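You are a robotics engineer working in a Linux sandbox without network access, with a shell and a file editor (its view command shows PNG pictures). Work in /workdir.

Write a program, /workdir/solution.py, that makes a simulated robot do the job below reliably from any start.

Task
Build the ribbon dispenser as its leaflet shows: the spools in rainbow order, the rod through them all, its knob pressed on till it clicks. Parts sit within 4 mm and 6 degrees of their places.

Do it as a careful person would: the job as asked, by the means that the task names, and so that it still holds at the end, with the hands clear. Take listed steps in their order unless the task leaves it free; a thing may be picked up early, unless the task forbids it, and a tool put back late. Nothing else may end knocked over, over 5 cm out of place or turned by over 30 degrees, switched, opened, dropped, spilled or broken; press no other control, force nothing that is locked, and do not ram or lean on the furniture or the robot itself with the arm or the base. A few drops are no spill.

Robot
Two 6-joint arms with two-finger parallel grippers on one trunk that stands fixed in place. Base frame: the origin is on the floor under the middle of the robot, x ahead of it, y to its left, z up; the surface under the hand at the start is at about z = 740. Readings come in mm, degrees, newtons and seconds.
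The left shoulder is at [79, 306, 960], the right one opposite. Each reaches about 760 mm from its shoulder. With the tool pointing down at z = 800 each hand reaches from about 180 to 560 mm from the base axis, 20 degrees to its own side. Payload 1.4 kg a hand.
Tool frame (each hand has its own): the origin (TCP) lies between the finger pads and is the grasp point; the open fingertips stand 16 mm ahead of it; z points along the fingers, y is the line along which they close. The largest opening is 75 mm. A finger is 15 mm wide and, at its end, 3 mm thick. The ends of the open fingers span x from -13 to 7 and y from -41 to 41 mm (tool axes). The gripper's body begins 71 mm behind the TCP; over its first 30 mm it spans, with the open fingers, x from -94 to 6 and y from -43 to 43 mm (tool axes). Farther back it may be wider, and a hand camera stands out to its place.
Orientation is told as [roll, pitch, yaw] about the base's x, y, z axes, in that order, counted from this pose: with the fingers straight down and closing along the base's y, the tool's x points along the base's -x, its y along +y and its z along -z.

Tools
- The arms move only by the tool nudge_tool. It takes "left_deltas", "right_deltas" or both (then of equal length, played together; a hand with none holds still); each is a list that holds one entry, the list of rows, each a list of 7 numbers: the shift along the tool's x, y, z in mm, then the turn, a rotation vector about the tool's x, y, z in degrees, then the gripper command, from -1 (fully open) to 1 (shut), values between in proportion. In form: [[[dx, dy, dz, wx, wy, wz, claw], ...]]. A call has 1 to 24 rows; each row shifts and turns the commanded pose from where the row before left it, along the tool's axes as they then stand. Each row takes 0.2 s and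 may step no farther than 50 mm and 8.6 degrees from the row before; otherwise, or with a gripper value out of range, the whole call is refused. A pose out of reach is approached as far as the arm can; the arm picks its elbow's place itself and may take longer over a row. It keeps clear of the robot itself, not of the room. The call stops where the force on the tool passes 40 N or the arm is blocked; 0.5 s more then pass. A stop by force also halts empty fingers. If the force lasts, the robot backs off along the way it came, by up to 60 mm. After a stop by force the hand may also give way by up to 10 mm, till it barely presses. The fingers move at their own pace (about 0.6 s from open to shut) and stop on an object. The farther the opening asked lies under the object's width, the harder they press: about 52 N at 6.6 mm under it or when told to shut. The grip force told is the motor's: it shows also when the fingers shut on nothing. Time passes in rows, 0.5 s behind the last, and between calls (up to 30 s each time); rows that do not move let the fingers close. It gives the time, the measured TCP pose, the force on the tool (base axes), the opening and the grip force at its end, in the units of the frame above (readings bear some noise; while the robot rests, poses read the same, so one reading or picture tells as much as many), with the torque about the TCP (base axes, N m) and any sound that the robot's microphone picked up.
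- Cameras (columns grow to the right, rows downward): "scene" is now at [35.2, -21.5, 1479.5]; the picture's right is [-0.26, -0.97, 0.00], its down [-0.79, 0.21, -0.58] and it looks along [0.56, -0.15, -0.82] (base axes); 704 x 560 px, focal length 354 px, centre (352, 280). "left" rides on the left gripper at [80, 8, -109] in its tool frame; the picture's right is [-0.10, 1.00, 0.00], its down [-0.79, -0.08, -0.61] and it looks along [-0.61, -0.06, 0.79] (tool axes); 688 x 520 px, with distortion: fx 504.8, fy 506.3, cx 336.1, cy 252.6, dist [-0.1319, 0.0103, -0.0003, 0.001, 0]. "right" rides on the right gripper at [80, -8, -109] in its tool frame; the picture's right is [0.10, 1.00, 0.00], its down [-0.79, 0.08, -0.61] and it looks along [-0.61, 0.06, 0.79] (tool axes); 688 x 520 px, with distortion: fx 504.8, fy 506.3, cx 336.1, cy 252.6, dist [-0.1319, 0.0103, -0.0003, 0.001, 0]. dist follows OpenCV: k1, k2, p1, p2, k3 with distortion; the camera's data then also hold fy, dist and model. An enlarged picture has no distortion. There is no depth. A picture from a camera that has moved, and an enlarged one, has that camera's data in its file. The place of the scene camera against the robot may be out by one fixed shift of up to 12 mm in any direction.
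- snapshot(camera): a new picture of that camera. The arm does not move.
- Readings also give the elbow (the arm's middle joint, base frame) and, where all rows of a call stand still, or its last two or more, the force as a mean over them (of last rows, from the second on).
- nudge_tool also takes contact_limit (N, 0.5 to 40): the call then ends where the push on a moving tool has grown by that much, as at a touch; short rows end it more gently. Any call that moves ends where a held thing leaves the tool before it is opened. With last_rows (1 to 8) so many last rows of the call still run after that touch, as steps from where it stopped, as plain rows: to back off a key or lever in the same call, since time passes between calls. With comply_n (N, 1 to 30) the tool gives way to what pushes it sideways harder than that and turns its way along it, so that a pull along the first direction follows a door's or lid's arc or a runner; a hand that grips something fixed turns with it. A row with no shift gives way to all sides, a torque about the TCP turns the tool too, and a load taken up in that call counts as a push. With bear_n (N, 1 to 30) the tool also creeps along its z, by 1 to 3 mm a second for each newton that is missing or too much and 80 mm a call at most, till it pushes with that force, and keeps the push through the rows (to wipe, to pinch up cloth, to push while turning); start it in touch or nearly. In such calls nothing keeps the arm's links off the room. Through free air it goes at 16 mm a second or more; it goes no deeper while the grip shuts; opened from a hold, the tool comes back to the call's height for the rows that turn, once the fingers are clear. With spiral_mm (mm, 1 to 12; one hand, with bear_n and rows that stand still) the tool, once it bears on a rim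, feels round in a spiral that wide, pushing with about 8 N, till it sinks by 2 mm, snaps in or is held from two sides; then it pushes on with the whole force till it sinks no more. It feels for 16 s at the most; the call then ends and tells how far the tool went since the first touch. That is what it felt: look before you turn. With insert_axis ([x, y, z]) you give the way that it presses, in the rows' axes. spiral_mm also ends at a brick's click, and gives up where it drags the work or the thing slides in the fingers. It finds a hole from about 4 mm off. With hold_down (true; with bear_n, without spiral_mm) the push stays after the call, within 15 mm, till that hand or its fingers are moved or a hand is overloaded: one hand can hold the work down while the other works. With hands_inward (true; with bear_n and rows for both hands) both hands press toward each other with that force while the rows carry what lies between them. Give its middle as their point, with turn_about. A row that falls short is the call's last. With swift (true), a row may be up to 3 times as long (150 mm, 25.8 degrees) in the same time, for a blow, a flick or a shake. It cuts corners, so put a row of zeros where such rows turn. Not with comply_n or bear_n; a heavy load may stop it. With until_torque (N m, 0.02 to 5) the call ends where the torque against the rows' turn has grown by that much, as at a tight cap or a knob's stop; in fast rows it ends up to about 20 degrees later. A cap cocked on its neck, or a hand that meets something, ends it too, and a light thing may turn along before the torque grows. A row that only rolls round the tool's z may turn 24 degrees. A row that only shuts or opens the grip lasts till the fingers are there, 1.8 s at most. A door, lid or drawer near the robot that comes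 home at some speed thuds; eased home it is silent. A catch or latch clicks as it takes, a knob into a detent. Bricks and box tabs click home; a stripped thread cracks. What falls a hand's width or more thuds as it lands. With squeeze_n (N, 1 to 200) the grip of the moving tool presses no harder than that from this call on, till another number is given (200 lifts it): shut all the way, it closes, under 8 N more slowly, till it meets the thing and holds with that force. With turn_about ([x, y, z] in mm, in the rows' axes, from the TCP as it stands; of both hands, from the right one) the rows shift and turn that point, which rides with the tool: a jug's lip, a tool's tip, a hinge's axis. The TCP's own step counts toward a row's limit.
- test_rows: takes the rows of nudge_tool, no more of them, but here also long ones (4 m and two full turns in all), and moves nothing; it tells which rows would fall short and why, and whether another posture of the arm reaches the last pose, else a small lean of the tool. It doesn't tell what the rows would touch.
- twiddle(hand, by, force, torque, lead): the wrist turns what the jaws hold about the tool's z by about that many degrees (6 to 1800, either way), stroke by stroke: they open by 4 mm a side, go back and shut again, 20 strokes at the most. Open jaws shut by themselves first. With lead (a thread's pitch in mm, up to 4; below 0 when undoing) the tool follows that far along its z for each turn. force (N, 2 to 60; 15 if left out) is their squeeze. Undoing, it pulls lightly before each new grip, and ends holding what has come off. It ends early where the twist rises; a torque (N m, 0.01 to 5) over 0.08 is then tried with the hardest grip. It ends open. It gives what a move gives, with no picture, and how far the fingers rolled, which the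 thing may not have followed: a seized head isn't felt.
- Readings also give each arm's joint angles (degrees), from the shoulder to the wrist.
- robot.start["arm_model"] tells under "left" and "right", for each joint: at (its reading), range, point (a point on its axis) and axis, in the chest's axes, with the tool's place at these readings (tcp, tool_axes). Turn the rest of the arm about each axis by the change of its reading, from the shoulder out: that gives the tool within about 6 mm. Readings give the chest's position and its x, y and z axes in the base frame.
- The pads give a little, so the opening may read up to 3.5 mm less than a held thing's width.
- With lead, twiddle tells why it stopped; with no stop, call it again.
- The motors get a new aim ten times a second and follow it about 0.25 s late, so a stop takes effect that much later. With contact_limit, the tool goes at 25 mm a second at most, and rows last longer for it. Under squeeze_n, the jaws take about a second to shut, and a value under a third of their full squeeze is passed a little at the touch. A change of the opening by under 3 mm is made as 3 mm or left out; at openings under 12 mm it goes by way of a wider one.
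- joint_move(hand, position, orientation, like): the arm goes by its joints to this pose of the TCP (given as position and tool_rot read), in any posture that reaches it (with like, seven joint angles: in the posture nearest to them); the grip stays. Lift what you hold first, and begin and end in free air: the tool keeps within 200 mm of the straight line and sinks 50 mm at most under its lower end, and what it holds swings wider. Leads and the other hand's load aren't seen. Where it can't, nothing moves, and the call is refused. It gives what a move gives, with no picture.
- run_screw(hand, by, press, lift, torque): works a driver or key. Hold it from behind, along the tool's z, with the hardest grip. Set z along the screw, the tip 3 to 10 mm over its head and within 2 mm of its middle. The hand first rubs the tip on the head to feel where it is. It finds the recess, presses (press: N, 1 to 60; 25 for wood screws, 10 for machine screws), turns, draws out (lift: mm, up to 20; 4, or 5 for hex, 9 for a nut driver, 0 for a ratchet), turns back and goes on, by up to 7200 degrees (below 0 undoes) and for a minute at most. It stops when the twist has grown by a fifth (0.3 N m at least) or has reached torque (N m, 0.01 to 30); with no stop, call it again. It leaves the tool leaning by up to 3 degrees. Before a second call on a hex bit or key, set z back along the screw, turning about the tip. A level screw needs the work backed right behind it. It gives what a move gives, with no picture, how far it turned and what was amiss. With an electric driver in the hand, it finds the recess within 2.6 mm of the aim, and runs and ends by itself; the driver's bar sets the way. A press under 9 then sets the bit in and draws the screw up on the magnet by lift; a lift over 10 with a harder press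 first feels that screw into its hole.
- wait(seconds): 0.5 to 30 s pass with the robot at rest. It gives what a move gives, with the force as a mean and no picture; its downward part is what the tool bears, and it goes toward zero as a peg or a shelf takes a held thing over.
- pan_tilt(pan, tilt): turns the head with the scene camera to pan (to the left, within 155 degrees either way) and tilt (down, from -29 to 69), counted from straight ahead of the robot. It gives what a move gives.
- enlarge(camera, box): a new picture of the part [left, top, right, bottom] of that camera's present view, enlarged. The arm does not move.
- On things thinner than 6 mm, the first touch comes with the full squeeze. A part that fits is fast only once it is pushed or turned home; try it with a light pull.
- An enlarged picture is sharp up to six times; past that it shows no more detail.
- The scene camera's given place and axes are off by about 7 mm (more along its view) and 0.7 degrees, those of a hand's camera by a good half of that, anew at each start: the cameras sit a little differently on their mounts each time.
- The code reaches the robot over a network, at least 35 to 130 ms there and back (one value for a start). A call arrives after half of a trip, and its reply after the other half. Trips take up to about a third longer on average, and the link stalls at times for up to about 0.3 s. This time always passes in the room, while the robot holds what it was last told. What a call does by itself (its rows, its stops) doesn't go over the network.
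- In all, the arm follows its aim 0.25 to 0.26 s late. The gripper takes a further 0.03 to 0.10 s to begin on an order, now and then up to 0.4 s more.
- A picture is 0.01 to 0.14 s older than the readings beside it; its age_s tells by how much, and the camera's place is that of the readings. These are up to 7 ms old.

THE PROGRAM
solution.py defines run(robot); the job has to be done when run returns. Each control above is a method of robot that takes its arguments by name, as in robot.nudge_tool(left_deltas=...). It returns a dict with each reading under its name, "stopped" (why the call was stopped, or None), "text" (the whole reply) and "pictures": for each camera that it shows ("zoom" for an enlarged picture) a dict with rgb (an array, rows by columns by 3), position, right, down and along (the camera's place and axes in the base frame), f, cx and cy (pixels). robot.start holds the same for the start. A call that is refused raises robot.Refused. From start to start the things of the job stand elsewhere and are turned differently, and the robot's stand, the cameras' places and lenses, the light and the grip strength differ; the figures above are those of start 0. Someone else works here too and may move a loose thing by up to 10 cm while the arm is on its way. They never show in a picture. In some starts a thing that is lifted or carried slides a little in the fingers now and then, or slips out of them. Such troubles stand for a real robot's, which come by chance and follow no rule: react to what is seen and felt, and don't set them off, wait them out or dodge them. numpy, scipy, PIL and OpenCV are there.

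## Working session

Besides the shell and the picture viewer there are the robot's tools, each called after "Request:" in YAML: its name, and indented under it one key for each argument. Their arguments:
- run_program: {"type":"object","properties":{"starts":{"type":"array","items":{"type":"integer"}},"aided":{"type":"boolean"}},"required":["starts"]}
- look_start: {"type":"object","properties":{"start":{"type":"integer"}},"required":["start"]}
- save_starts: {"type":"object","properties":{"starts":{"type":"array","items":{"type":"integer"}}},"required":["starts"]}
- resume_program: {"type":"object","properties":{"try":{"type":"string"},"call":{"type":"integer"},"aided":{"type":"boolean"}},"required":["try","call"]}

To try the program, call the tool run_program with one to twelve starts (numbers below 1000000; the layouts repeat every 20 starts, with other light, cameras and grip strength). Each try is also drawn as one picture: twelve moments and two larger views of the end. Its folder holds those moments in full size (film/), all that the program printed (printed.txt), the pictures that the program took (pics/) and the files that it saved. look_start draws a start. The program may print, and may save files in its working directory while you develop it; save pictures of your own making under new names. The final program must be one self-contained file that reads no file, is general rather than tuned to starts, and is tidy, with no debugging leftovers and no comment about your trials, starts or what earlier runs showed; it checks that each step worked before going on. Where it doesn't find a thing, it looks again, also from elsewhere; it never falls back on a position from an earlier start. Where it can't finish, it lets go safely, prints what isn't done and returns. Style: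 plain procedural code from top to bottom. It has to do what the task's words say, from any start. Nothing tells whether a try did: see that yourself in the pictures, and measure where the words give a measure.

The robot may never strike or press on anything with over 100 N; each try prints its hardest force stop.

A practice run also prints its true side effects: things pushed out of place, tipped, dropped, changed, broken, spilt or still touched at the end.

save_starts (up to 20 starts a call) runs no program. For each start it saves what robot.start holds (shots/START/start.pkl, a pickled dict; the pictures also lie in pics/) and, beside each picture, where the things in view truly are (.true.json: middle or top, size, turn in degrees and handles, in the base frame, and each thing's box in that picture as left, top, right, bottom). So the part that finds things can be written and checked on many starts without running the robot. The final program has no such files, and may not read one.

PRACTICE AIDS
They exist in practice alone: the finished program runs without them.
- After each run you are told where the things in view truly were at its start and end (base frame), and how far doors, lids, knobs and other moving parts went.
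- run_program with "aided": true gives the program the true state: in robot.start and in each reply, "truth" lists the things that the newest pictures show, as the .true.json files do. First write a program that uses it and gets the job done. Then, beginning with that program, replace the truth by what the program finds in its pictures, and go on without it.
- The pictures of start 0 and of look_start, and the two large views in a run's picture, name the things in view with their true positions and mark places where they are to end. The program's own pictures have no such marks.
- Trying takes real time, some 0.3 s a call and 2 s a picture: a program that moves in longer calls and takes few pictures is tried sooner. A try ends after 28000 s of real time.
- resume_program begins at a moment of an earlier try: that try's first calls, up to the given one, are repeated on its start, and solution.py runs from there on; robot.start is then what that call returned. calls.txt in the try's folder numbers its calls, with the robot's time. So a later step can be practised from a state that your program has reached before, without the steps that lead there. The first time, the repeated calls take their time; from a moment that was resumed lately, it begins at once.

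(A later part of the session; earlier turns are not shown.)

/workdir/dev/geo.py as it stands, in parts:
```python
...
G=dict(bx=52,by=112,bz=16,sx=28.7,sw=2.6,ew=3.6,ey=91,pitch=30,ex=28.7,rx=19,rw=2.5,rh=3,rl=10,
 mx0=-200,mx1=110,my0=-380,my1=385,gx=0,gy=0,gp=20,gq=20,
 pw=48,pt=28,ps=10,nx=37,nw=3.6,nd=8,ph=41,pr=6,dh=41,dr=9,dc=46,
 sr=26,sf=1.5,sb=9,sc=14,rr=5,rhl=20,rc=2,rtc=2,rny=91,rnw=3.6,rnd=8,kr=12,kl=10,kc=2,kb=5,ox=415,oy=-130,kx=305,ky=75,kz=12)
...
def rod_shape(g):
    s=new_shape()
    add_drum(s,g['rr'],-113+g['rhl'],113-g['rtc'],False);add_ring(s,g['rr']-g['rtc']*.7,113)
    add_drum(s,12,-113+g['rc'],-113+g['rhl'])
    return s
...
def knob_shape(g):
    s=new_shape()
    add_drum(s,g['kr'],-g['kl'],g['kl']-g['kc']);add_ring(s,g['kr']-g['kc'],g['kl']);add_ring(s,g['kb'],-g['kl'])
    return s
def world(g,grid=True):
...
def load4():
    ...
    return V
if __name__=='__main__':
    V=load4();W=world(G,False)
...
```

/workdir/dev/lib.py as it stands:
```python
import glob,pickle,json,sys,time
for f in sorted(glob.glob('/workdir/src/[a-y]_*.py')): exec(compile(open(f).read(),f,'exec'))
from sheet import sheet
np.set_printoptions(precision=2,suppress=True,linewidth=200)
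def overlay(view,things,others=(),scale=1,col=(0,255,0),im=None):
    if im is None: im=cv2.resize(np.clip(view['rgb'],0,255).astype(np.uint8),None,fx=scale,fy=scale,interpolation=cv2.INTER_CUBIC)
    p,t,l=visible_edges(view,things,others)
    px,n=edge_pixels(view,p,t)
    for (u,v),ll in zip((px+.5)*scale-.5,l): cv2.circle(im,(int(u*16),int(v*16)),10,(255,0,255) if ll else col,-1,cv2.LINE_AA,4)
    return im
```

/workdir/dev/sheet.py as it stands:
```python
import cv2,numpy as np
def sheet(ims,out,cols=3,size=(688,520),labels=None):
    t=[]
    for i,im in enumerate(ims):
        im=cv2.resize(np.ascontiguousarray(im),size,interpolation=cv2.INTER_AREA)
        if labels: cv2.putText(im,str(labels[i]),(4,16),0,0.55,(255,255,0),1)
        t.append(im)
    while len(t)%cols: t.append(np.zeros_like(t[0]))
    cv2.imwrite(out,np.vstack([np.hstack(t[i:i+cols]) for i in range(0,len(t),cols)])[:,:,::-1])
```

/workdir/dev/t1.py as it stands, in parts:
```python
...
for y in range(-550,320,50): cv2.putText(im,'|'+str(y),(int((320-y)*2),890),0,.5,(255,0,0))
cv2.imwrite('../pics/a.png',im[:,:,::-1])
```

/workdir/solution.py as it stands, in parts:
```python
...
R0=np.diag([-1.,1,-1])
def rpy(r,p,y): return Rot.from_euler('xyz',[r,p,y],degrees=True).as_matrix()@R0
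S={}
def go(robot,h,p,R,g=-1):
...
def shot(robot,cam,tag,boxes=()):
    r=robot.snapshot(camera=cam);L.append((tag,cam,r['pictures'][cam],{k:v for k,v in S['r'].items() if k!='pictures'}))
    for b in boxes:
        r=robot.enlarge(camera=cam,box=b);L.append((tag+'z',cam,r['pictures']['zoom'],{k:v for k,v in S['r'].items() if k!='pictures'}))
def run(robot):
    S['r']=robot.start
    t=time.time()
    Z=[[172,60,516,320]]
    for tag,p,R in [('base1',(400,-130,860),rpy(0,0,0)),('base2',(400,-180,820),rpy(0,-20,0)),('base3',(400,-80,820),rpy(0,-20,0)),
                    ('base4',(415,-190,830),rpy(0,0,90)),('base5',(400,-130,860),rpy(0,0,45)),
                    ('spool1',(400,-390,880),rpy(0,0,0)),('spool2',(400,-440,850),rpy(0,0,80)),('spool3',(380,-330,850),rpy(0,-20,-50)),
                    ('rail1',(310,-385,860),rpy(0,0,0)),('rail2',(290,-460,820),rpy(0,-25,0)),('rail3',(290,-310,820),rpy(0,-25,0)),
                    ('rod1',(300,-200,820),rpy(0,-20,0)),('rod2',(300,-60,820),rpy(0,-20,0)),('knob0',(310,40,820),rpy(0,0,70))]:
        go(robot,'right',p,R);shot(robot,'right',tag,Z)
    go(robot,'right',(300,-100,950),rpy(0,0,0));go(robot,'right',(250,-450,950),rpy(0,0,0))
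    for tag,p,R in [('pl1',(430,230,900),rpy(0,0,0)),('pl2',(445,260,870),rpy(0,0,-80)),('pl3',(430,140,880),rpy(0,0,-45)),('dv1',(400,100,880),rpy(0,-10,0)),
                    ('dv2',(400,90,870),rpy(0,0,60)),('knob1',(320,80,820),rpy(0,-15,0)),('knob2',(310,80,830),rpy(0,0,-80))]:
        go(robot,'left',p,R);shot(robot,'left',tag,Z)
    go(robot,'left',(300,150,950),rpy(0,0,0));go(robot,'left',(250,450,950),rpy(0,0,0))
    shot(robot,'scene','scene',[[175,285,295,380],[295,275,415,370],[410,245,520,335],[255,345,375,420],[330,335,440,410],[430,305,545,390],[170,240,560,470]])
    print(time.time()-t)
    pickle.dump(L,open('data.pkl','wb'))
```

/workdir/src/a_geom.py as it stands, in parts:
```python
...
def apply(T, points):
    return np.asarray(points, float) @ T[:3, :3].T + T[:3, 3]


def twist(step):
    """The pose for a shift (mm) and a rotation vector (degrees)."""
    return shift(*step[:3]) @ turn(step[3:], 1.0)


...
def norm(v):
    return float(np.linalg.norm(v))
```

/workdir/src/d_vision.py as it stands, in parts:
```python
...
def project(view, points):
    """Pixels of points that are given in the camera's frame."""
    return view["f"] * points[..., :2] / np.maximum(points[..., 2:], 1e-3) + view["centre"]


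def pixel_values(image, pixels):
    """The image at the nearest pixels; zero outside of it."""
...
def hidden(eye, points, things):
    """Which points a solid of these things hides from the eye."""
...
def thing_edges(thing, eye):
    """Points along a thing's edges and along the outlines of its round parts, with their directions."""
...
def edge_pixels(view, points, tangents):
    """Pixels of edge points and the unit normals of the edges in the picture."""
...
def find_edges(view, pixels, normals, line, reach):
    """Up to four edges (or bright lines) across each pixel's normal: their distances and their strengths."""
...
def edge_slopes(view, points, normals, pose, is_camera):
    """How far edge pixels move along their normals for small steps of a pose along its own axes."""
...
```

```bash
cd /workdir/dev; cat > ba.py <<'EOF'
from geo import *
import geo
def alledges(W,eye):
    return [np.concatenate(c) for c in zip(*[thing_edges(t,eye) for t in W])]
def ba(V,g,keys,reach,scale,grid=True,world=world,psig=.5):
    W=world(g,grid);Wp=[world({**g,k:g[k]+1e-4},grid) for k in keys];n=len(keys)
    rows=[]
    for v in V:
        eye=v['pose'][:3,3];P,Tn,Ln=alledges(W,eye)
        loc=apply(inv(v['pose']),P);px=project(v,loc)
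        keep=(loc[:,2]>25)&(pixel_values(v['valid'],px)>0)&(np.abs(np.sum(Tn*(P-eye),1))<.97*np.linalg.norm(loc,axis=1))
        keep[keep]=~hidden(eye,P[keep],W)
        px,nn=edge_pixels(v,P[keep],Tn[keep]);pl,st=find_edges(v,px,nn,Ln[keep],reach)
        Jc=edge_slopes(v,P[keep],nn,v['pose'],True);Jg=np.zeros((keep.sum(),n))
        for j,w in enumerate(Wp):
            Q=alledges(w,eye)[0]
            if len(Q)==len(P): Jg[:,j]=np.sum((project(v,apply(inv(v['pose']),Q[keep]))-px)*nn,1)/1e-4
        rows.append((Jc,Jg,pl))
    dg=np.zeros(n);dc=np.zeros((len(V),6))
    for sc in np.geomspace(reach/2,scale,10):
        H=np.eye(n)*psig;b=np.zeros(n);keepers=[]
        for i,(Jc,Jg,pl) in enumerate(rows):
            gaps=pl-(Jc@dc[i]+Jg@dg)[:,None];k=np.abs(gaps).argmin(1);ii=np.arange(len(k));gap=gaps[ii,k];y=pl[ii,k]
            w=np.exp(-.5*np.minimum(np.abs(gap)/sc,9)**2)*(np.abs(gap)<4*sc)
            A=np.linalg.inv((Jc.T*w)@Jc+np.eye(6)*.1);B=(Jc.T*w)@Jg;c=(Jc.T*w)@y
            H+=(Jg.T*w)@Jg-B.T@A@B;b+=(Jg.T*w)@y-B.T@A@c;keepers.append((A,B,c))
        dg=np.linalg.solve(H,b)
        for i,(A,B,c) in enumerate(keepers): dc[i]=A@(c-B@dg)
    for v,d in zip(V,dc): v['pose']=v['pose']@twist(d)
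    for k,d in zip(keys,dg): g[k]=g[k]+d
    return dict(zip(keys,np.sqrt(np.diag(np.linalg.inv(H)))))
if __name__=='__main__':
    V=load4()
    for v,p in zip(V,pickle.load(open('p4.pkl','rb'))): v['pose']=p
    g={k:v+1e-3 for k,v in G.items()};g['gp']=g['gq']=20
    keys=[k for k in G if k not in 'gx gy gp gq rx rw rh rl'.split()]
    for reach in (24,20,16,10,6,4):
        s=ba(V,g,keys,reach,max(.8,reach/10),False)
    print({k:round(float(g[k]),2) for k in keys})
    pickle.dump((g,[v['pose'] for v in V]),open('g4.pkl','wb'))
    W=world(g,False)
    print([(v['tag'],round(fit([v],v,W,[],[2,2,2,.5,.5,.5])['match'],2)) for v in V])
    sheet([overlay(V[i],W) for i in (3,8,13,19,31,49)],'../pics/a.png')
EOF
time python3 ba.py
```

```text
{'bx': 51.73, 'by': 111.82, 'bz': 19.69, 'sx': 28.47, 'sw': 2.38, 'ew': 3.39, 'ey': 91.03, 'pitch': 30.01, 'ex': 28.48, 'mx0': -191.26, 'mx1': 109.38, 'my0': -379.64, 'my1': 380.39, 'pw': 48.02, 'pt': 27.94, 'ps': 12.29, 'nx': 36.94, 'nw': 3.41, 'nd': 10.08, 'ph': 39.89, 'pr': 5.88, 'dh': 39.88, 'dr': 9.06, 'dc': 46.03, 'sr': 26.28, 'sf': 1.2, 'sb': 10.02, 'sc': 15.2, 'rr': 4.97, 'rhl': 22.18, 'rc': 2.87, 'rtc': 3.22, 'rny': 91.05, 'rnw': 3.44, 'rnd': 20.0, 'kr': 11.76, 'kl': 9.95, 'kc': -0.03, 'kb': 5.21, 'ox': 419.95, 'oy': -119.87, 'kx': 310.04, 'ky': 78.49, 'kz': 11.92}
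[('base10', 0.92), ('base1z1', 0.92), ('base22', 0.86), ('base2z3', 0.91), ('base34', 0.89), ('base3z5', 0.89), ('base46', 0.82), ('base4z7', 0.89), ('base58', 0.7), ('base5z9', 0.9), ('spool110', 0.8), ('spool1z11', 0.92), ('spool212', 0.82), ('spool2z13', 0.82), ('spool314', 0.82), ('spool3z15', 0.88), ('rail116', 0.72), ('rail1z17', 0.73), ('rail218', 0.77), ('rail2z19', 0.79), ('rail320', 0.77), ('rail3z21', 0.82), ('rod122', 0.74), ('rod1z23', 0.31), ('rod224', 0.83), ('rod2z25', 0.92), ('knob026', 0.68), ('knob0z27', 0.92), ('pl128', 0.9), ('pl1z29', 0.85), ('pl230', 0.87), ('pl2z31', 0.79), ('pl332', 0.88), ('pl3z33', 0.95), ('dv134', 0.89), ('dv1z35', 0.95), ('dv236', 0.87), ('dv2z37', 0.92), ('knob138', 0.82), ('knob1z39', 0.79), ('knob240', 0.88), ('knob2z41', 0.42), ('scene42', 0.81), ('scenez43', 0.92), ('scenez44', 0.95), ('scenez45', 0.89), ('scenez46', 0.91), ('scenez47', 0.91), ('scenez48', 0.85), ('scenez49', 0.85)]
real	0m58.616s
user	1m0.547s
sys	0m1.051s
```

View /workdir/pics/a.png

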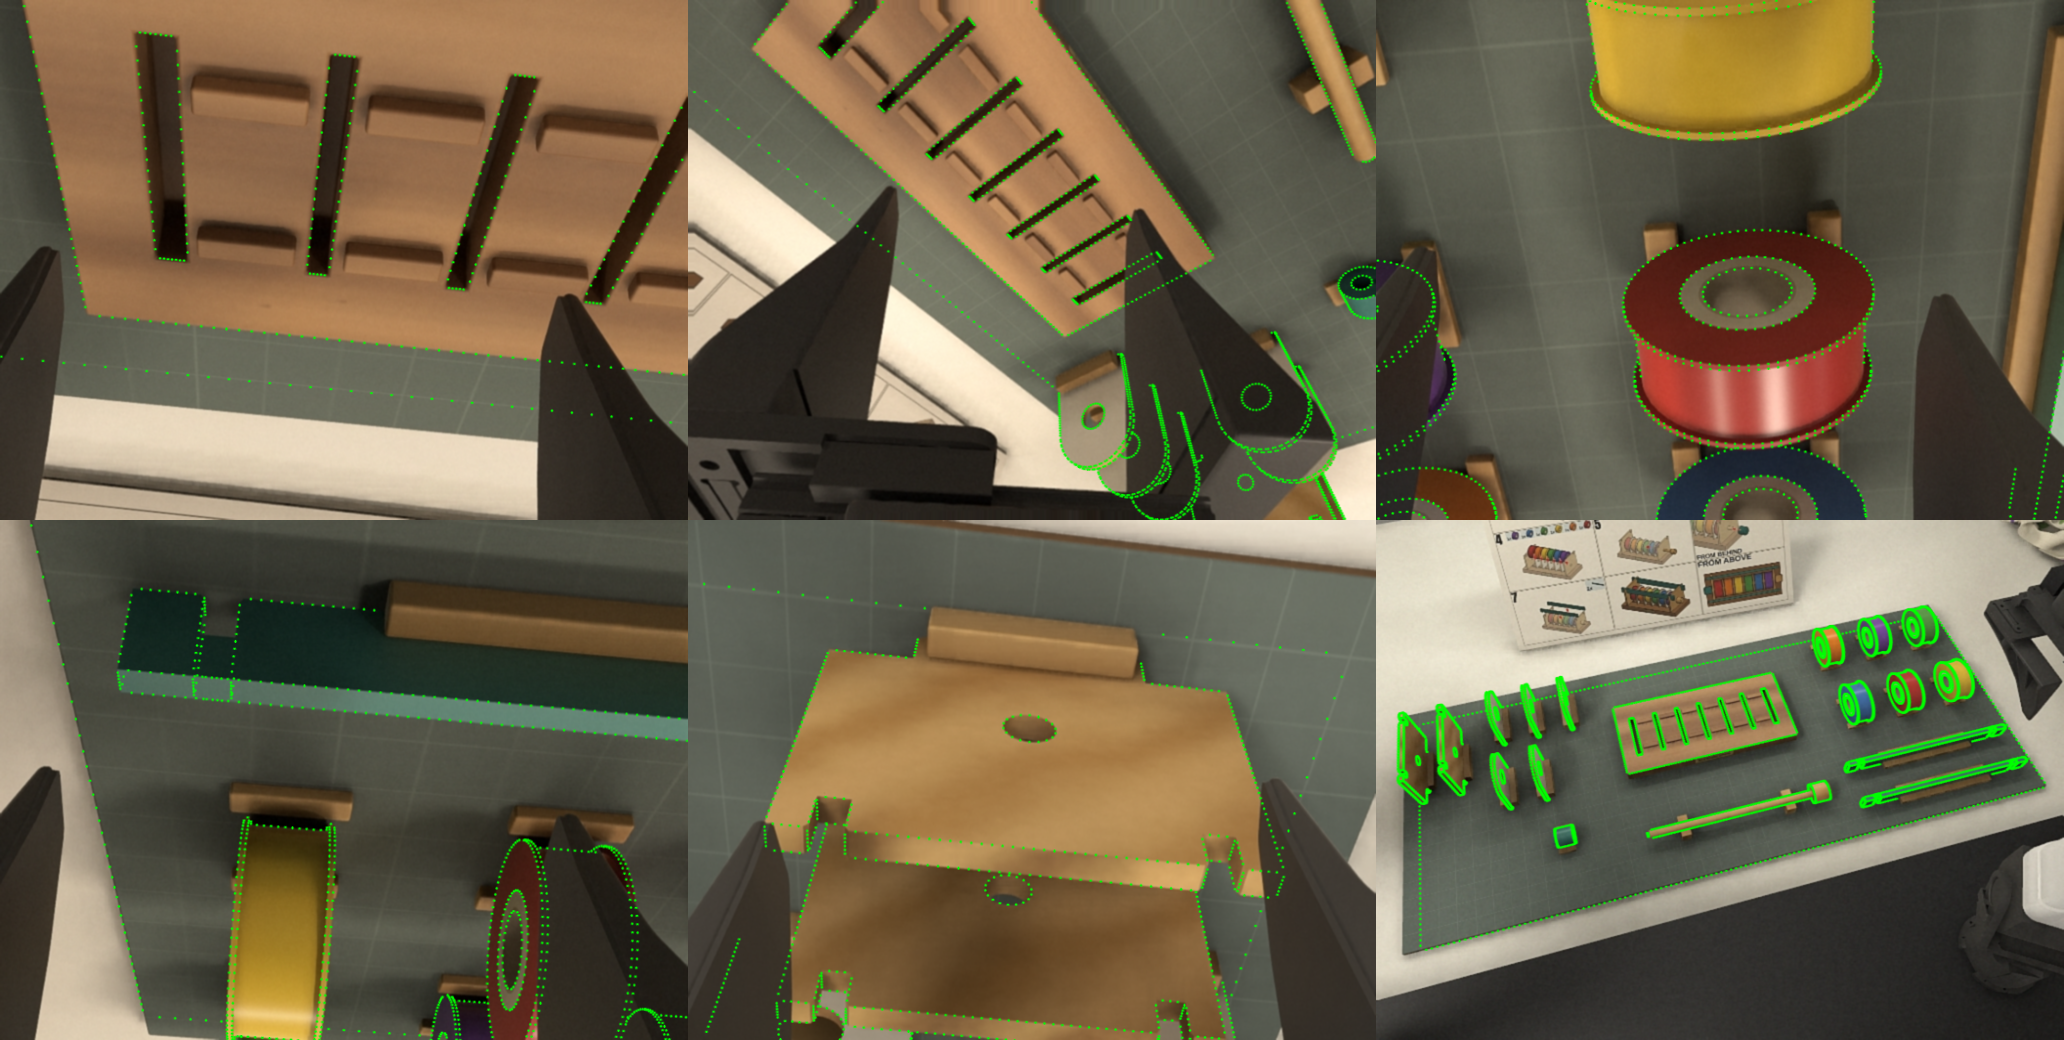

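```bash
cd /workdir/dev; cat > t2.py <<'EOF'
from ba import *
V=load4();g,P=pickle.load(open('g4.pkl','rb'))
for v,p in zip(V,P): v['pose']=p
g.update(mx1=121,my1=397,rnd=10,kc=2,ky=80,kl=10,bz=20,ox=420,oy=-120)
W=world(g,False)
for i in (23,41): V[i]['pose']=V[i-1]['pose']
# grid phase from rectified pictures
accx=np.zeros(1400);nx=accx.copy();accy=np.zeros(3400);ny=accy.copy()
xs=np.arange(1400)*.25+205;ys=np.arange(3400)*.25-530
Pm=np.stack(np.broadcast_arrays(xs[:,None],ys[None],746.),-1)[:,:]
for v in V[:42]:
    px=project(v,apply(inv(v['pose']),Pm)).astype(np.float32)
    im=cv2.remap(v['rgb'],px,None,cv2.INTER_LINEAR);ok=(cv2.remap(v['valid'],px,None,cv2.INTER_NEAREST)>0)&(im[...,1]>im[...,0]+2)&(im[...,1]<im[...,0]+20)
    ok=cv2.erode(ok.astype(np.uint8),np.ones((21,21),np.uint8))>0
    t=np.log(im.mean(2)+25);t=np.clip(t-cv2.GaussianBlur(t,(0,0),6),-.1,.1)*ok
    accx+=t.sum(1);nx+=ok.sum(1);accy+=t.sum(0);ny+=ok.sum(0)
from scipy.signal import find_peaks
for a,n,c in ((accx,nx,xs),(accy,ny,ys)):
    m=a/(n+200);k=find_peaks(m,height=.004,distance=20)[0];print([(float(c[i]),round(float(m[i]),3)) for i in k])
sheet([overlay(V[i],W) if 0 else V[i]['rgb'].clip(0,255).astype(np.uint8) for i in (23,25,27,39,41,21)],'../pics/a.png')
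EOF
python3 t2.py
```

```text
[(245.25, 0.021), (254.75, 0.004), (265.0, 0.023), (285.0, 0.027), (304.75, 0.027), (324.75, 0.018), (345.25, 0.023), (364.75, 0.024), (384.75, 0.017), (405.25, 0.012), (424.75, 0.015), (444.75, 0.02), (464.75, 0.016), (484.75, 0.016), (504.75, 0.015), (524.75, 0.014)]
[(-515.25, 0.005), (-508.75, 0.004), (-396.75, 0.004), (-328.0, 0.005), (-257.0, 0.006), (-246.5, 0.01), (-236.75, 0.013), (-218.0, 0.004), (-208.25, 0.012), (-130.0, 0.008), (-110.25, 0.006), (-70.0, 0.008), (-50.25, 0.012), (-30.25, 0.01), (-9.75, 0.011), (10.0, 0.023), (30.5, 0.021), (49.75, 0.017), (70.25, 0.023), (90.0, 0.03), (109.75, 0.03), (130.25, 0.034), (150.0, 0.015), (169.75, 0.025), (189.75, 0.022), (210.25, 0.027), (230.0, 0.015), (249.75, 0.028)]
```

View /workdir/pics/a.png

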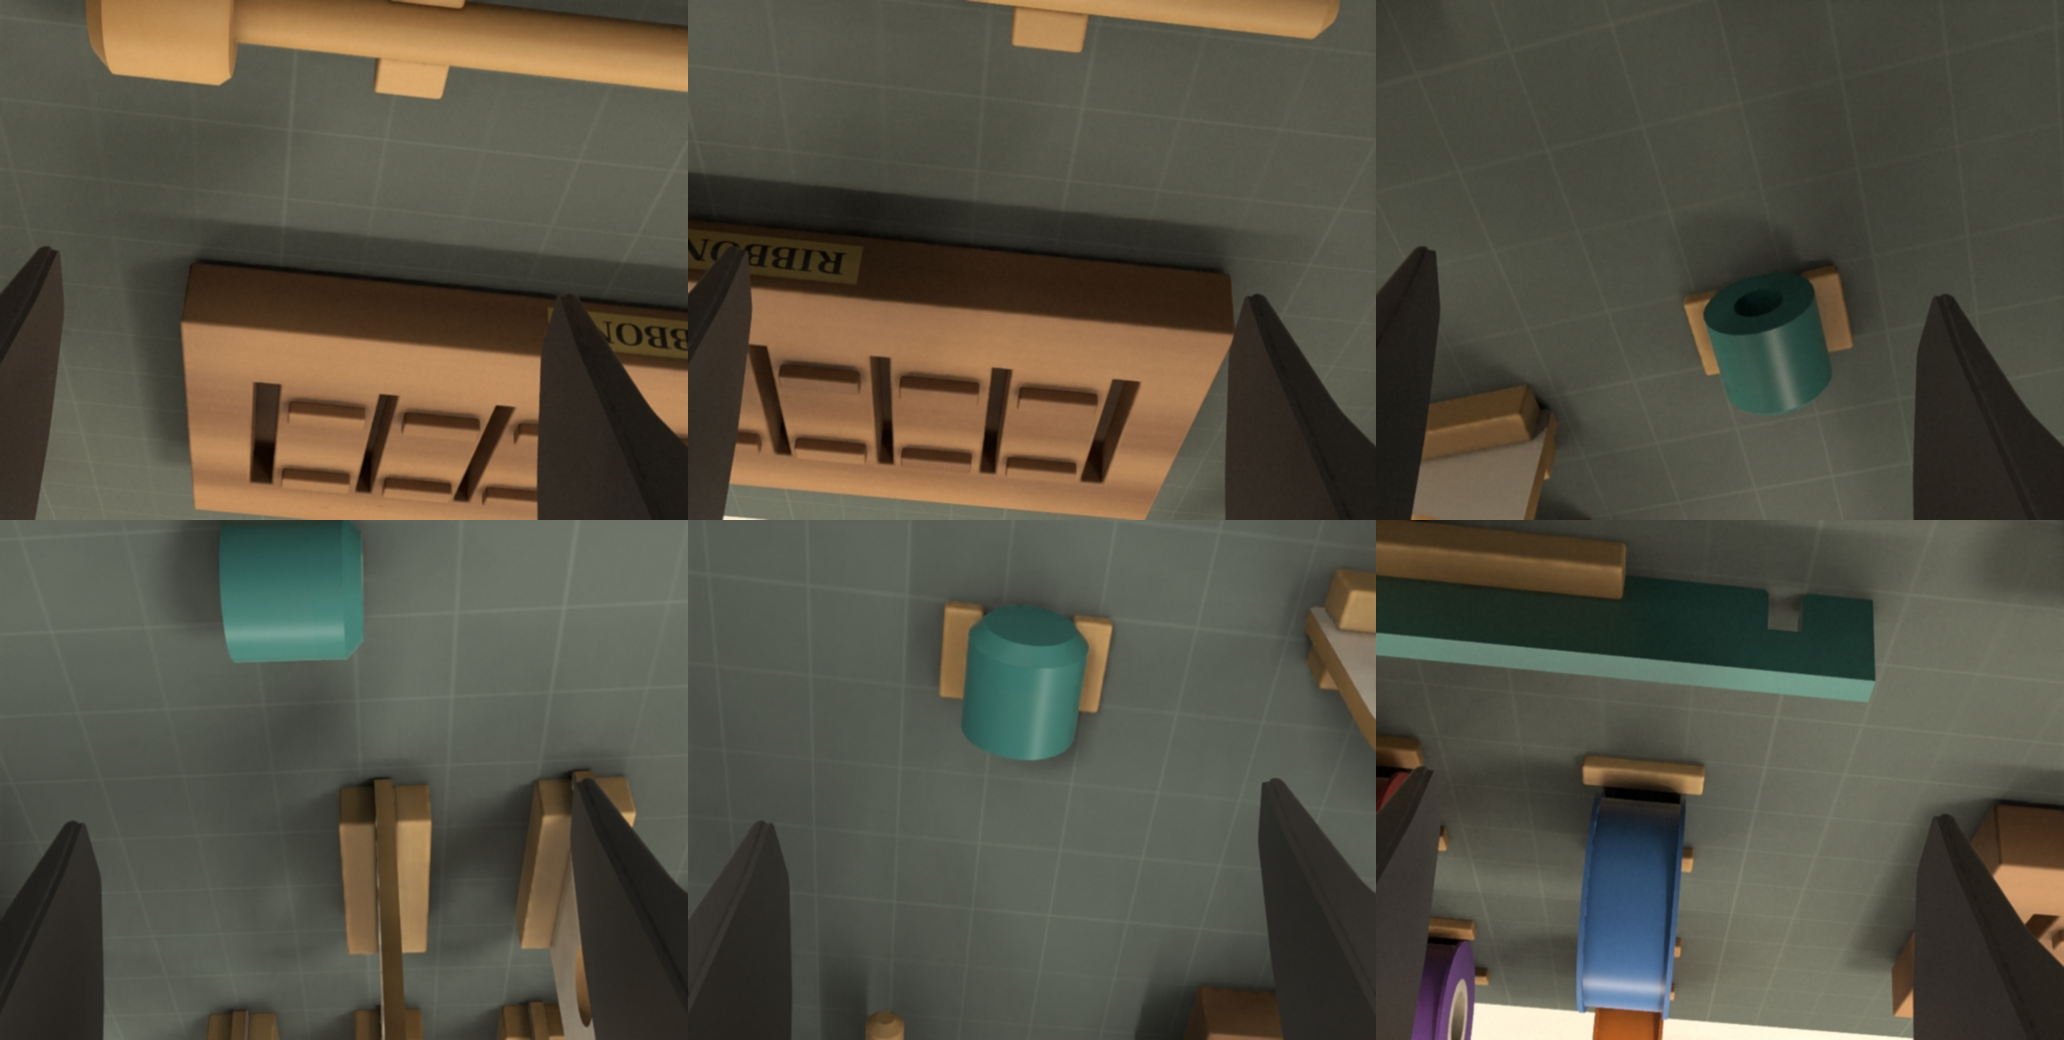

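```bash
cd /workdir/dev; sed -i "s/add_drum(s,12,-113+g\['rc'\],-113+g\['rhl'\])/add_drum(s,12,-113+g['rc'],-113+g['rhl']-g['rd']);add_ring(s,g['re'],-113);add_ring(s,12-g['rd'],-113+g['rhl'])/; s/add_ring(s,g\['rr'\]-g\['rtc'\]\*.7,113)/add_ring(s,g['rt'],113)/; s/add_ring(s,g\['kr'\]-g\['kc'\],g\['kl'\])/add_ring(s,g['ke'],g['kl'])/" geo.py
cat > t3.py <<'EOF'
from ba import *
V=load4();g,P=pickle.load(open('g4.pkl','rb'))
for v,p in zip(V,P): v['pose']=p
g.update(mx1=121,my1=397,rnd=10,kc=3,ky=80,kl=11.5,bz=20,ox=420,oy=-120,gx=-10,gy=0,rd=1.1,re=9,rt=2.5,ke=9,rhl=23.5)
for i in (23,41): V[i]['pose']=V[i-1]['pose']
W=world(g,False)
for i in (22,26,40): fit([V[i]],V[i],W,[],[5,5,5,2,2,2],reaches=(24,12,6,3));V[i+1]['pose']=V[i]['pose']
keys=[k for k in g if k not in 'rx rw rh rl'.split()]
for reach in (16,10,6): s=ba(V,g,[k for k in keys if k not in 'gx gy gp gq'.split()],reach,max(.8,reach/10),False)
for reach in (6,4,4): s=ba(V,g,keys,reach,.7,True)
print({k:round(float(g[k]),2) for k in keys})
pickle.dump((g,[v['pose'] for v in V]),open('g4b.pkl','wb'))
W=world(g,True)
print([(v['tag'],round(fit([v],v,W,[],[2,2,2,.5,.5,.5])['match'],2)) for v in V])
sheet([overlay(V[i],W) for i in (23,27,41,11,19,31)],'../pics/a.png')
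accx=np.zeros(1400);nx=accx.copy();accy=np.zeros(3400);ny=accy.copy()
xs=np.arange(1400)*.25+205;ys=np.arange(3400)*.25-530
Pm=np.stack(np.broadcast_arrays(xs[:,None],ys[None],746.),-1)[:,:]
for v in V[:42]:
    px=project(v,apply(inv(v['pose']),Pm)).astype(np.float32)
    im=cv2.remap(v['rgb'],px,None,cv2.INTER_LINEAR);ok=(cv2.remap(v['valid'],px,None,cv2.INTER_NEAREST)>0)&(im[...,1]>im[...,0]-1)&(im[...,1]<im[...,0]+20)
    ok=cv2.erode(ok.astype(np.uint8),np.ones((21,21),np.uint8))>0
    t=np.log(im.mean(2)+25);t=np.clip(t-cv2.GaussianBlur(t,(0,0),6),-.1,.1)*ok
    accx+=t.sum(1);nx+=ok.sum(1);accy+=t.sum(0);ny+=ok.sum(0)
from scipy.signal import find_peaks
for a,n,c in ((accx,nx,xs),(accy,ny,ys)):
    m=a/(n+200);k=find_peaks(m,height=.004,distance=20)[0];print([(float(c[i]),round(float(m[i]),3)) for i in k])
EOF
python3 t3.py
```

```text
{'bx': 51.85, 'by': 111.81, 'bz': 19.71, 'sx': 28.55, 'sw': 2.38, 'ew': 3.39, 'ey': 91.01, 'pitch': 30.0, 'ex': 28.56, 'mx0': -191.2, 'mx1': 129.34, 'my0': -379.65, 'my1': 399.84, 'gx': -10.14, 'gy': -0.2, 'gp': 20.0, 'gq': 20.01, 'pw': 47.99, 'pt': 27.95, 'ps': 12.43, 'nx': 36.91, 'nw': 3.37, 'nd': 10.05, 'ph': 40.01, 'pr': 5.87, 'dh': 39.95, 'dr': 9.06, 'dc': 46.08, 'sr': 26.29, 'sf': 1.21, 'sb': 10.01, 'sc': 15.2, 'rr': 4.95, 'rhl': 22.07, 'rc': 2.96, 'rtc': 3.22, 'rny': 91.07, 'rnw': 3.43, 'rnd': 9.99, 'kr': 11.85, 'kl': 11.55, 'kc': 3.17, 'kb': 5.18, 'ox': 420.02, 'oy': -119.9, 'kx': 310.08, 'ky': 80.08, 'kz': 11.97, 'rd': 1.51, 're': 8.87, 'rt': 2.6, 'ke': 9.18}
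[('base10', 0.95), ('base1z1', 0.94), ('base22', 0.9), ('base2z3', 0.91), ('base34', 0.93), ('base3z5', 0.9), ('base46', 0.79), ('base4z7', 0.86), ('base58', 0.72), ('base5z9', 0.9), ('spool110', 0.82), ('spool1z11', 0.92), ('spool212', 0.82), ('spool2z13', 0.81), ('spool314', 0.82), ('spool3z15', 0.88), ('rail116', 0.78), ('rail1z17', 0.74), ('rail218', 0.81), ('rail2z19', 0.84), ('rail320', 0.82), ('rail3z21', 0.89), ('rod122', 0.78), ('rod1z23', 0.8), ('rod224', 0.85), ('rod2z25', 0.9), ('knob026', 0.84), ('knob0z27', 0.79), ('pl128', 0.91), ('pl1z29', 0.85), ('pl230', 0.87), ('pl2z31', 0.79), ('pl332', 0.89), ('pl3z33', 0.94), ('dv134', 0.9), ('dv1z35', 0.95), ('dv236', 0.89), ('dv2z37', 0.91), ('knob138', 0.85), ('knob1z39', 0.76), ('knob240', 0.86), ('knob2z41', 0.78), ('scene42', 0.79), ('scenez43', 0.93), ('scenez44', 0.95), ('scenez45', 0.89), ('scenez46', 0.87), ('scenez47', 0.87), ('scenez48', 0.91), ('scenez49', 0.85)]
[(245.0, 0.02), (264.75, 0.027), (284.75, 0.028), (304.75, 0.027), (324.75, 0.024), (345.25, 0.025), (364.75, 0.025), (384.75, 0.022), (405.25, 0.02), (424.75, 0.022), (444.75, 0.022), (464.75, 0.02), (484.75, 0.017), (504.75, 0.019), (524.75, 0.015)]
[(-521.75, 0.004), (-515.0, 0.005), (-508.75, 0.005), (-490.5, 0.006), (-470.0, 0.011), (-450.25, 0.026), (-430.5, 0.024), (-410.5, 0.009), (-390.0, 0.012), (-370.25, 0.027), (-350.5, 0.019), (-330.5, 0.009), (-325.0, 0.004), (-310.0, 0.014), (-290.25, 0.033), (-270.5, 0.022), (-250.25, 0.011), (-230.0, 0.012), (-210.25, 0.029), (-190.5, 0.019), (-170.0, 0.01), (-150.0, 0.021), (-130.25, 0.029), (-110.5, 0.017), (-90.0, 0.01), (-70.0, 0.022), (-50.25, 0.024), (-30.5, 0.013), (-10.0, 0.012), (10.0, 0.023), (30.5, 0.021), (49.5, 0.017), (70.0, 0.021), (89.75, 0.027), (109.75, 0.028), (130.25, 0.032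), (150.0, 0.015), (169.75, 0.024), (189.75, 0.02), (210.25, 0.024), (230.0, 0.014), (249.75, 0.025)]
```

View /workdir/pics/a.png

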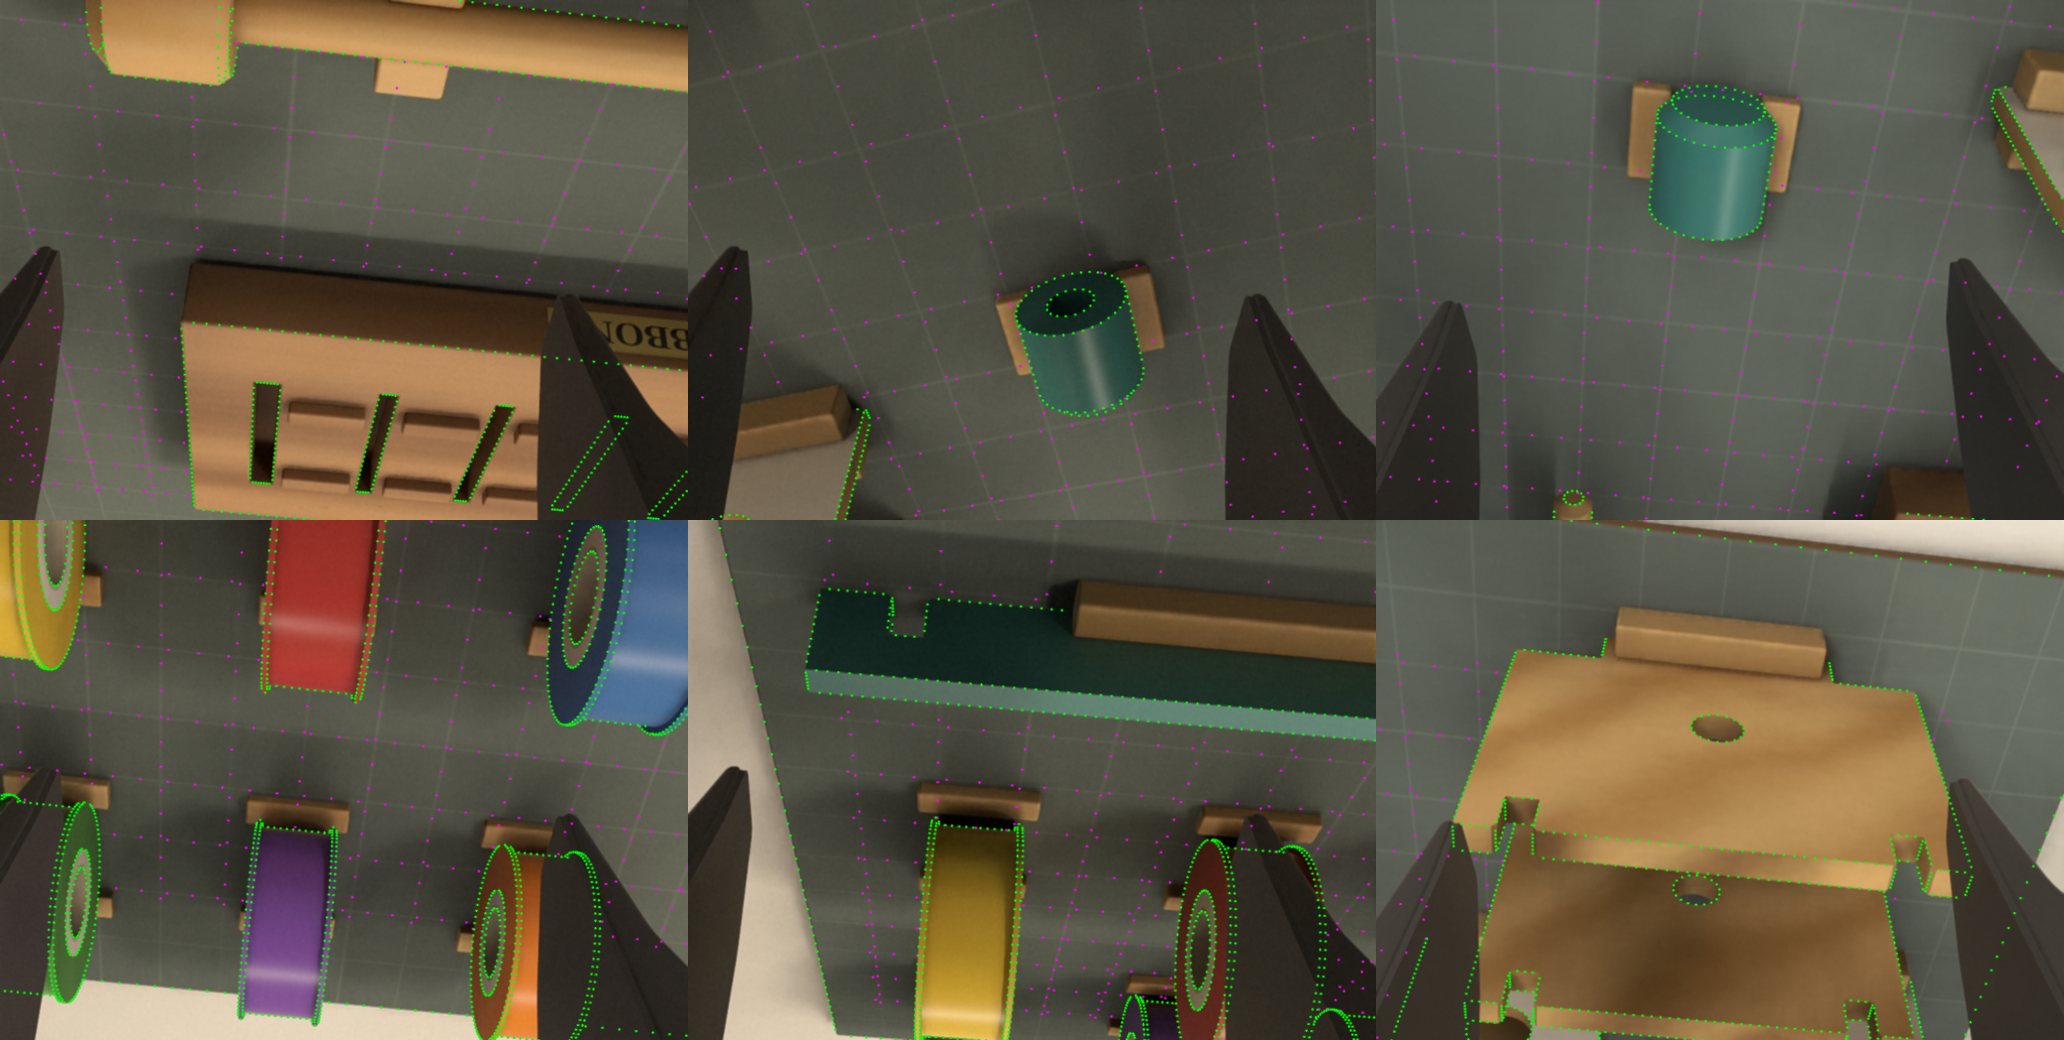

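```bash
cd /workdir
python3 - <<'EOF'
s=open('/workdir/solution.py').read()
s=s[:s.index('def run(robot)')]+'''
def run(robot):
    S['r']=robot.start
    go(robot,'left',(400,430,900),rpy(0,0,0));go(robot,'right',(450,-600,900),rpy(0,0,-30))
    for g in (-1,-.5,0,.5,.8,1):
        S['r']=robot.nudge_tool(left_deltas=[[[0,0,0,0,0,0,g]]*3],right_deltas=[[[0,0,0,0,0,0,g]]*3])
        print(g,S['r']['left_width'],S['r']['right_width'],S['r']['left_gripper_force'])
        shot(robot,'left','L%g'%g);shot(robot,'right','R%g'%g)
    go(robot,'right',(300,-400,950),rpy(0,0,0))
    robot.pan_tilt(pan=10,tilt=35)
    for i,R in enumerate([rpy(0,35,0),rpy(0,0,90),rpy(0,0,-70),rpy(0,-60,0)]):
        go(robot,'left',(400,100,1050),R,-1 if i!=3 else 1)
        r=robot.snapshot(camera='scene');c=r['pictures']['scene']
        p=np.array(r['left_position'])-R[:,2]*70-R[:,0]*0-c['position']
        u,v=c['cx']+c['f']*(p@c['right'])/(p@c['along']),c['cy']+c['f']*(p@c['down'])/(p@c['along'])
        shot(robot,'scene','S%d'%i,[[int(u-100),int(v-80),int(u+100),int(v+80)]])
    # side views with the other hand's camera
    go(robot,'left',(380,120,950),rpy(0,0,0))
    go(robot,'right',(340,-120,1040),rpy(0,0,90));go(robot,'right',(340,-100,1040),rpy(45,0,0)@np.linalg.inv(R0)@rpy(0,0,90))
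    shot(robot,'right','side')
    go(robot,'left',(380,120,950),rpy(0,0,-90));shot(robot,'right','front')
    go(robot,'left',(380,120,950),rpy(0,0,70));shot(robot,'right','back')
    pickle.dump(L,open('data.pkl','wb'))
'''
open('/workdir/solution.py','w').write(s)
EOF
```

```text
(no output)
```

Request:
run_program:
  starts: [4]

```text
start 4: the program crashed; ended at 20 s after 26 calls; force stops 0; side effects: none; picture: runs/005_start4/film.png
truly, at the start (base frame, mm): wooden end plate middle [545.0, 290.0, 788.0], turned -90.0 degrees; wooden end plate middle [545.0, 245.0, 788.0], turned -90.0 degrees; white divider middle [590.0, 190.0, 783.0], turned -90.0 degrees; white divider middle [590.0, 145.0, 783.0], turned -90.0 degrees; white divider middle [590.0, 100.0, 783.0], turned -90.0 degrees; white divider middle [495.0, 190.0, 783.0], turned -90.0 degrees; white divider middle [495.0, 145.0, 783.0], turned -90.0 degrees; red satin spool middle [490.0, -340.0, 774.0], turned 180.0 degrees; orange satin spool middle [590.0, -270.0, 774.0], turned 180.0 degrees; yellow satin spool middle [490.0, -410.0, 774.0], turned 180.0 degrees; green satin spool middle [590.0, -410.0, 774.0], turned 180.0 degrees; blue satin spool middle [490.0, -270.0, 774.0], turned 180.0 degrees; purple satin spool middle [590.0, -340.0, 774.0], turned 180.0 degrees; wooden spool rod middle [385.0, -79.0, 762.0], turned -16.0 degrees; teal notched rail middle [410.0, -335.0, 756.0], turned -90.0 degrees; teal notched rail middle [360.0, -335.0, 756.0], turned -90.0 degrees
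truly, at the end (base frame, mm): wooden end plate middle [545.0, 290.0, 788.0], turned -90.0 degrees; wooden end plate middle [545.0, 245.0, 788.0], turned -90.0 degrees; white divider middle [590.0, 190.0, 783.0], turned -90.0 degrees; white divider middle [590.0, 145.0, 783.0], turned -90.0 degrees; white divider middle [590.0, 100.0, 783.0], turned -90.0 degrees; white divider middle [495.0, 190.0, 783.0], turned -90.0 degrees; white divider middle [495.0, 145.0, 783.0], turned -90.0 degrees; red satin spool middle [490.0, -340.0, 774.0], turned 180.0 degrees; orange satin spool middle [590.0, -270.0, 774.0], turned 180.0 degrees; yellow satin spool middle [490.0, -410.0, 774.0], turned 180.0 degrees; green satin spool middle [590.0, -410.0, 774.0], turned 180.0 degrees; blue satin spool middle [490.0, -270.0, 774.0], turned 180.0 degrees; purple satin spool middle [590.0, -340.0, 774.0], turned 180.0 degrees; wooden spool rod middle [385.0, -79.0, 762.0], turned -16.0 degrees; teal notched rail middle [410.0, -335.0, 756.0], turned -90.0 degrees; teal notched rail middle [360.0, -335.0, 756.0], turned -90.0 degrees
left (400, 430, 900) [399.4, 430.9, 900.0] [0.1, -0.2, 0.1] None
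right (450, -600, 900) [411.6, -580.8, 912.5] [-0.4, -0.5, -24.5] None
-1 75.0 75.0 0.0
-0.5 55.9 55.9 0.0
0 38.0 38.0 0.0
0.5 19.1 19.1 0.0
0.8 8.1 8.1 0.1
1 0.0 0.0 44.3
right (300, -400, 950) [299.5, -399.7, 947.7] [0.3, 0.0, 0.0] None
left (400, 100, 1050) [399.9, 323.7, 948.0] [0.0, 10.7, -0.1] None
Traceback (most recent call last):
  File "solution.py", line 37, in run
    p=np.array(r['left_position'])-R[:,2]*70-R[:,0]*0-c['position']
               ~^^^^^^^^^^^^^^^^^
KeyError: 'left_position'
```

```bash
cd /workdir/dev; cp ../runs/005*/data.pkl d5.pkl; python3 -c "
import pickle;from sheet import *
L=pickle.load(open('d5.pkl','rb'))
D={l[0]:l[2] for l in L}
ks=['L0','L0.8','S1z','side','front','back']
sheet([(255*(D[k]['rgb']/255.)**.55).astype('uint8') for k in ks],f'../pics/a.png',labels=ks)
"
```

```text
cp: cannot stat '../runs/005*/data.pkl': No such file or directory
Traceback (most recent call last):
  File "<string>", line 3, in <module>
    L=pickle.load(open('d5.pkl','rb'))
                  ~~~~^^^^^^^^^^^^^^^
FileNotFoundError: [Errno 2] No such file or directory: 'd5.pkl'
```

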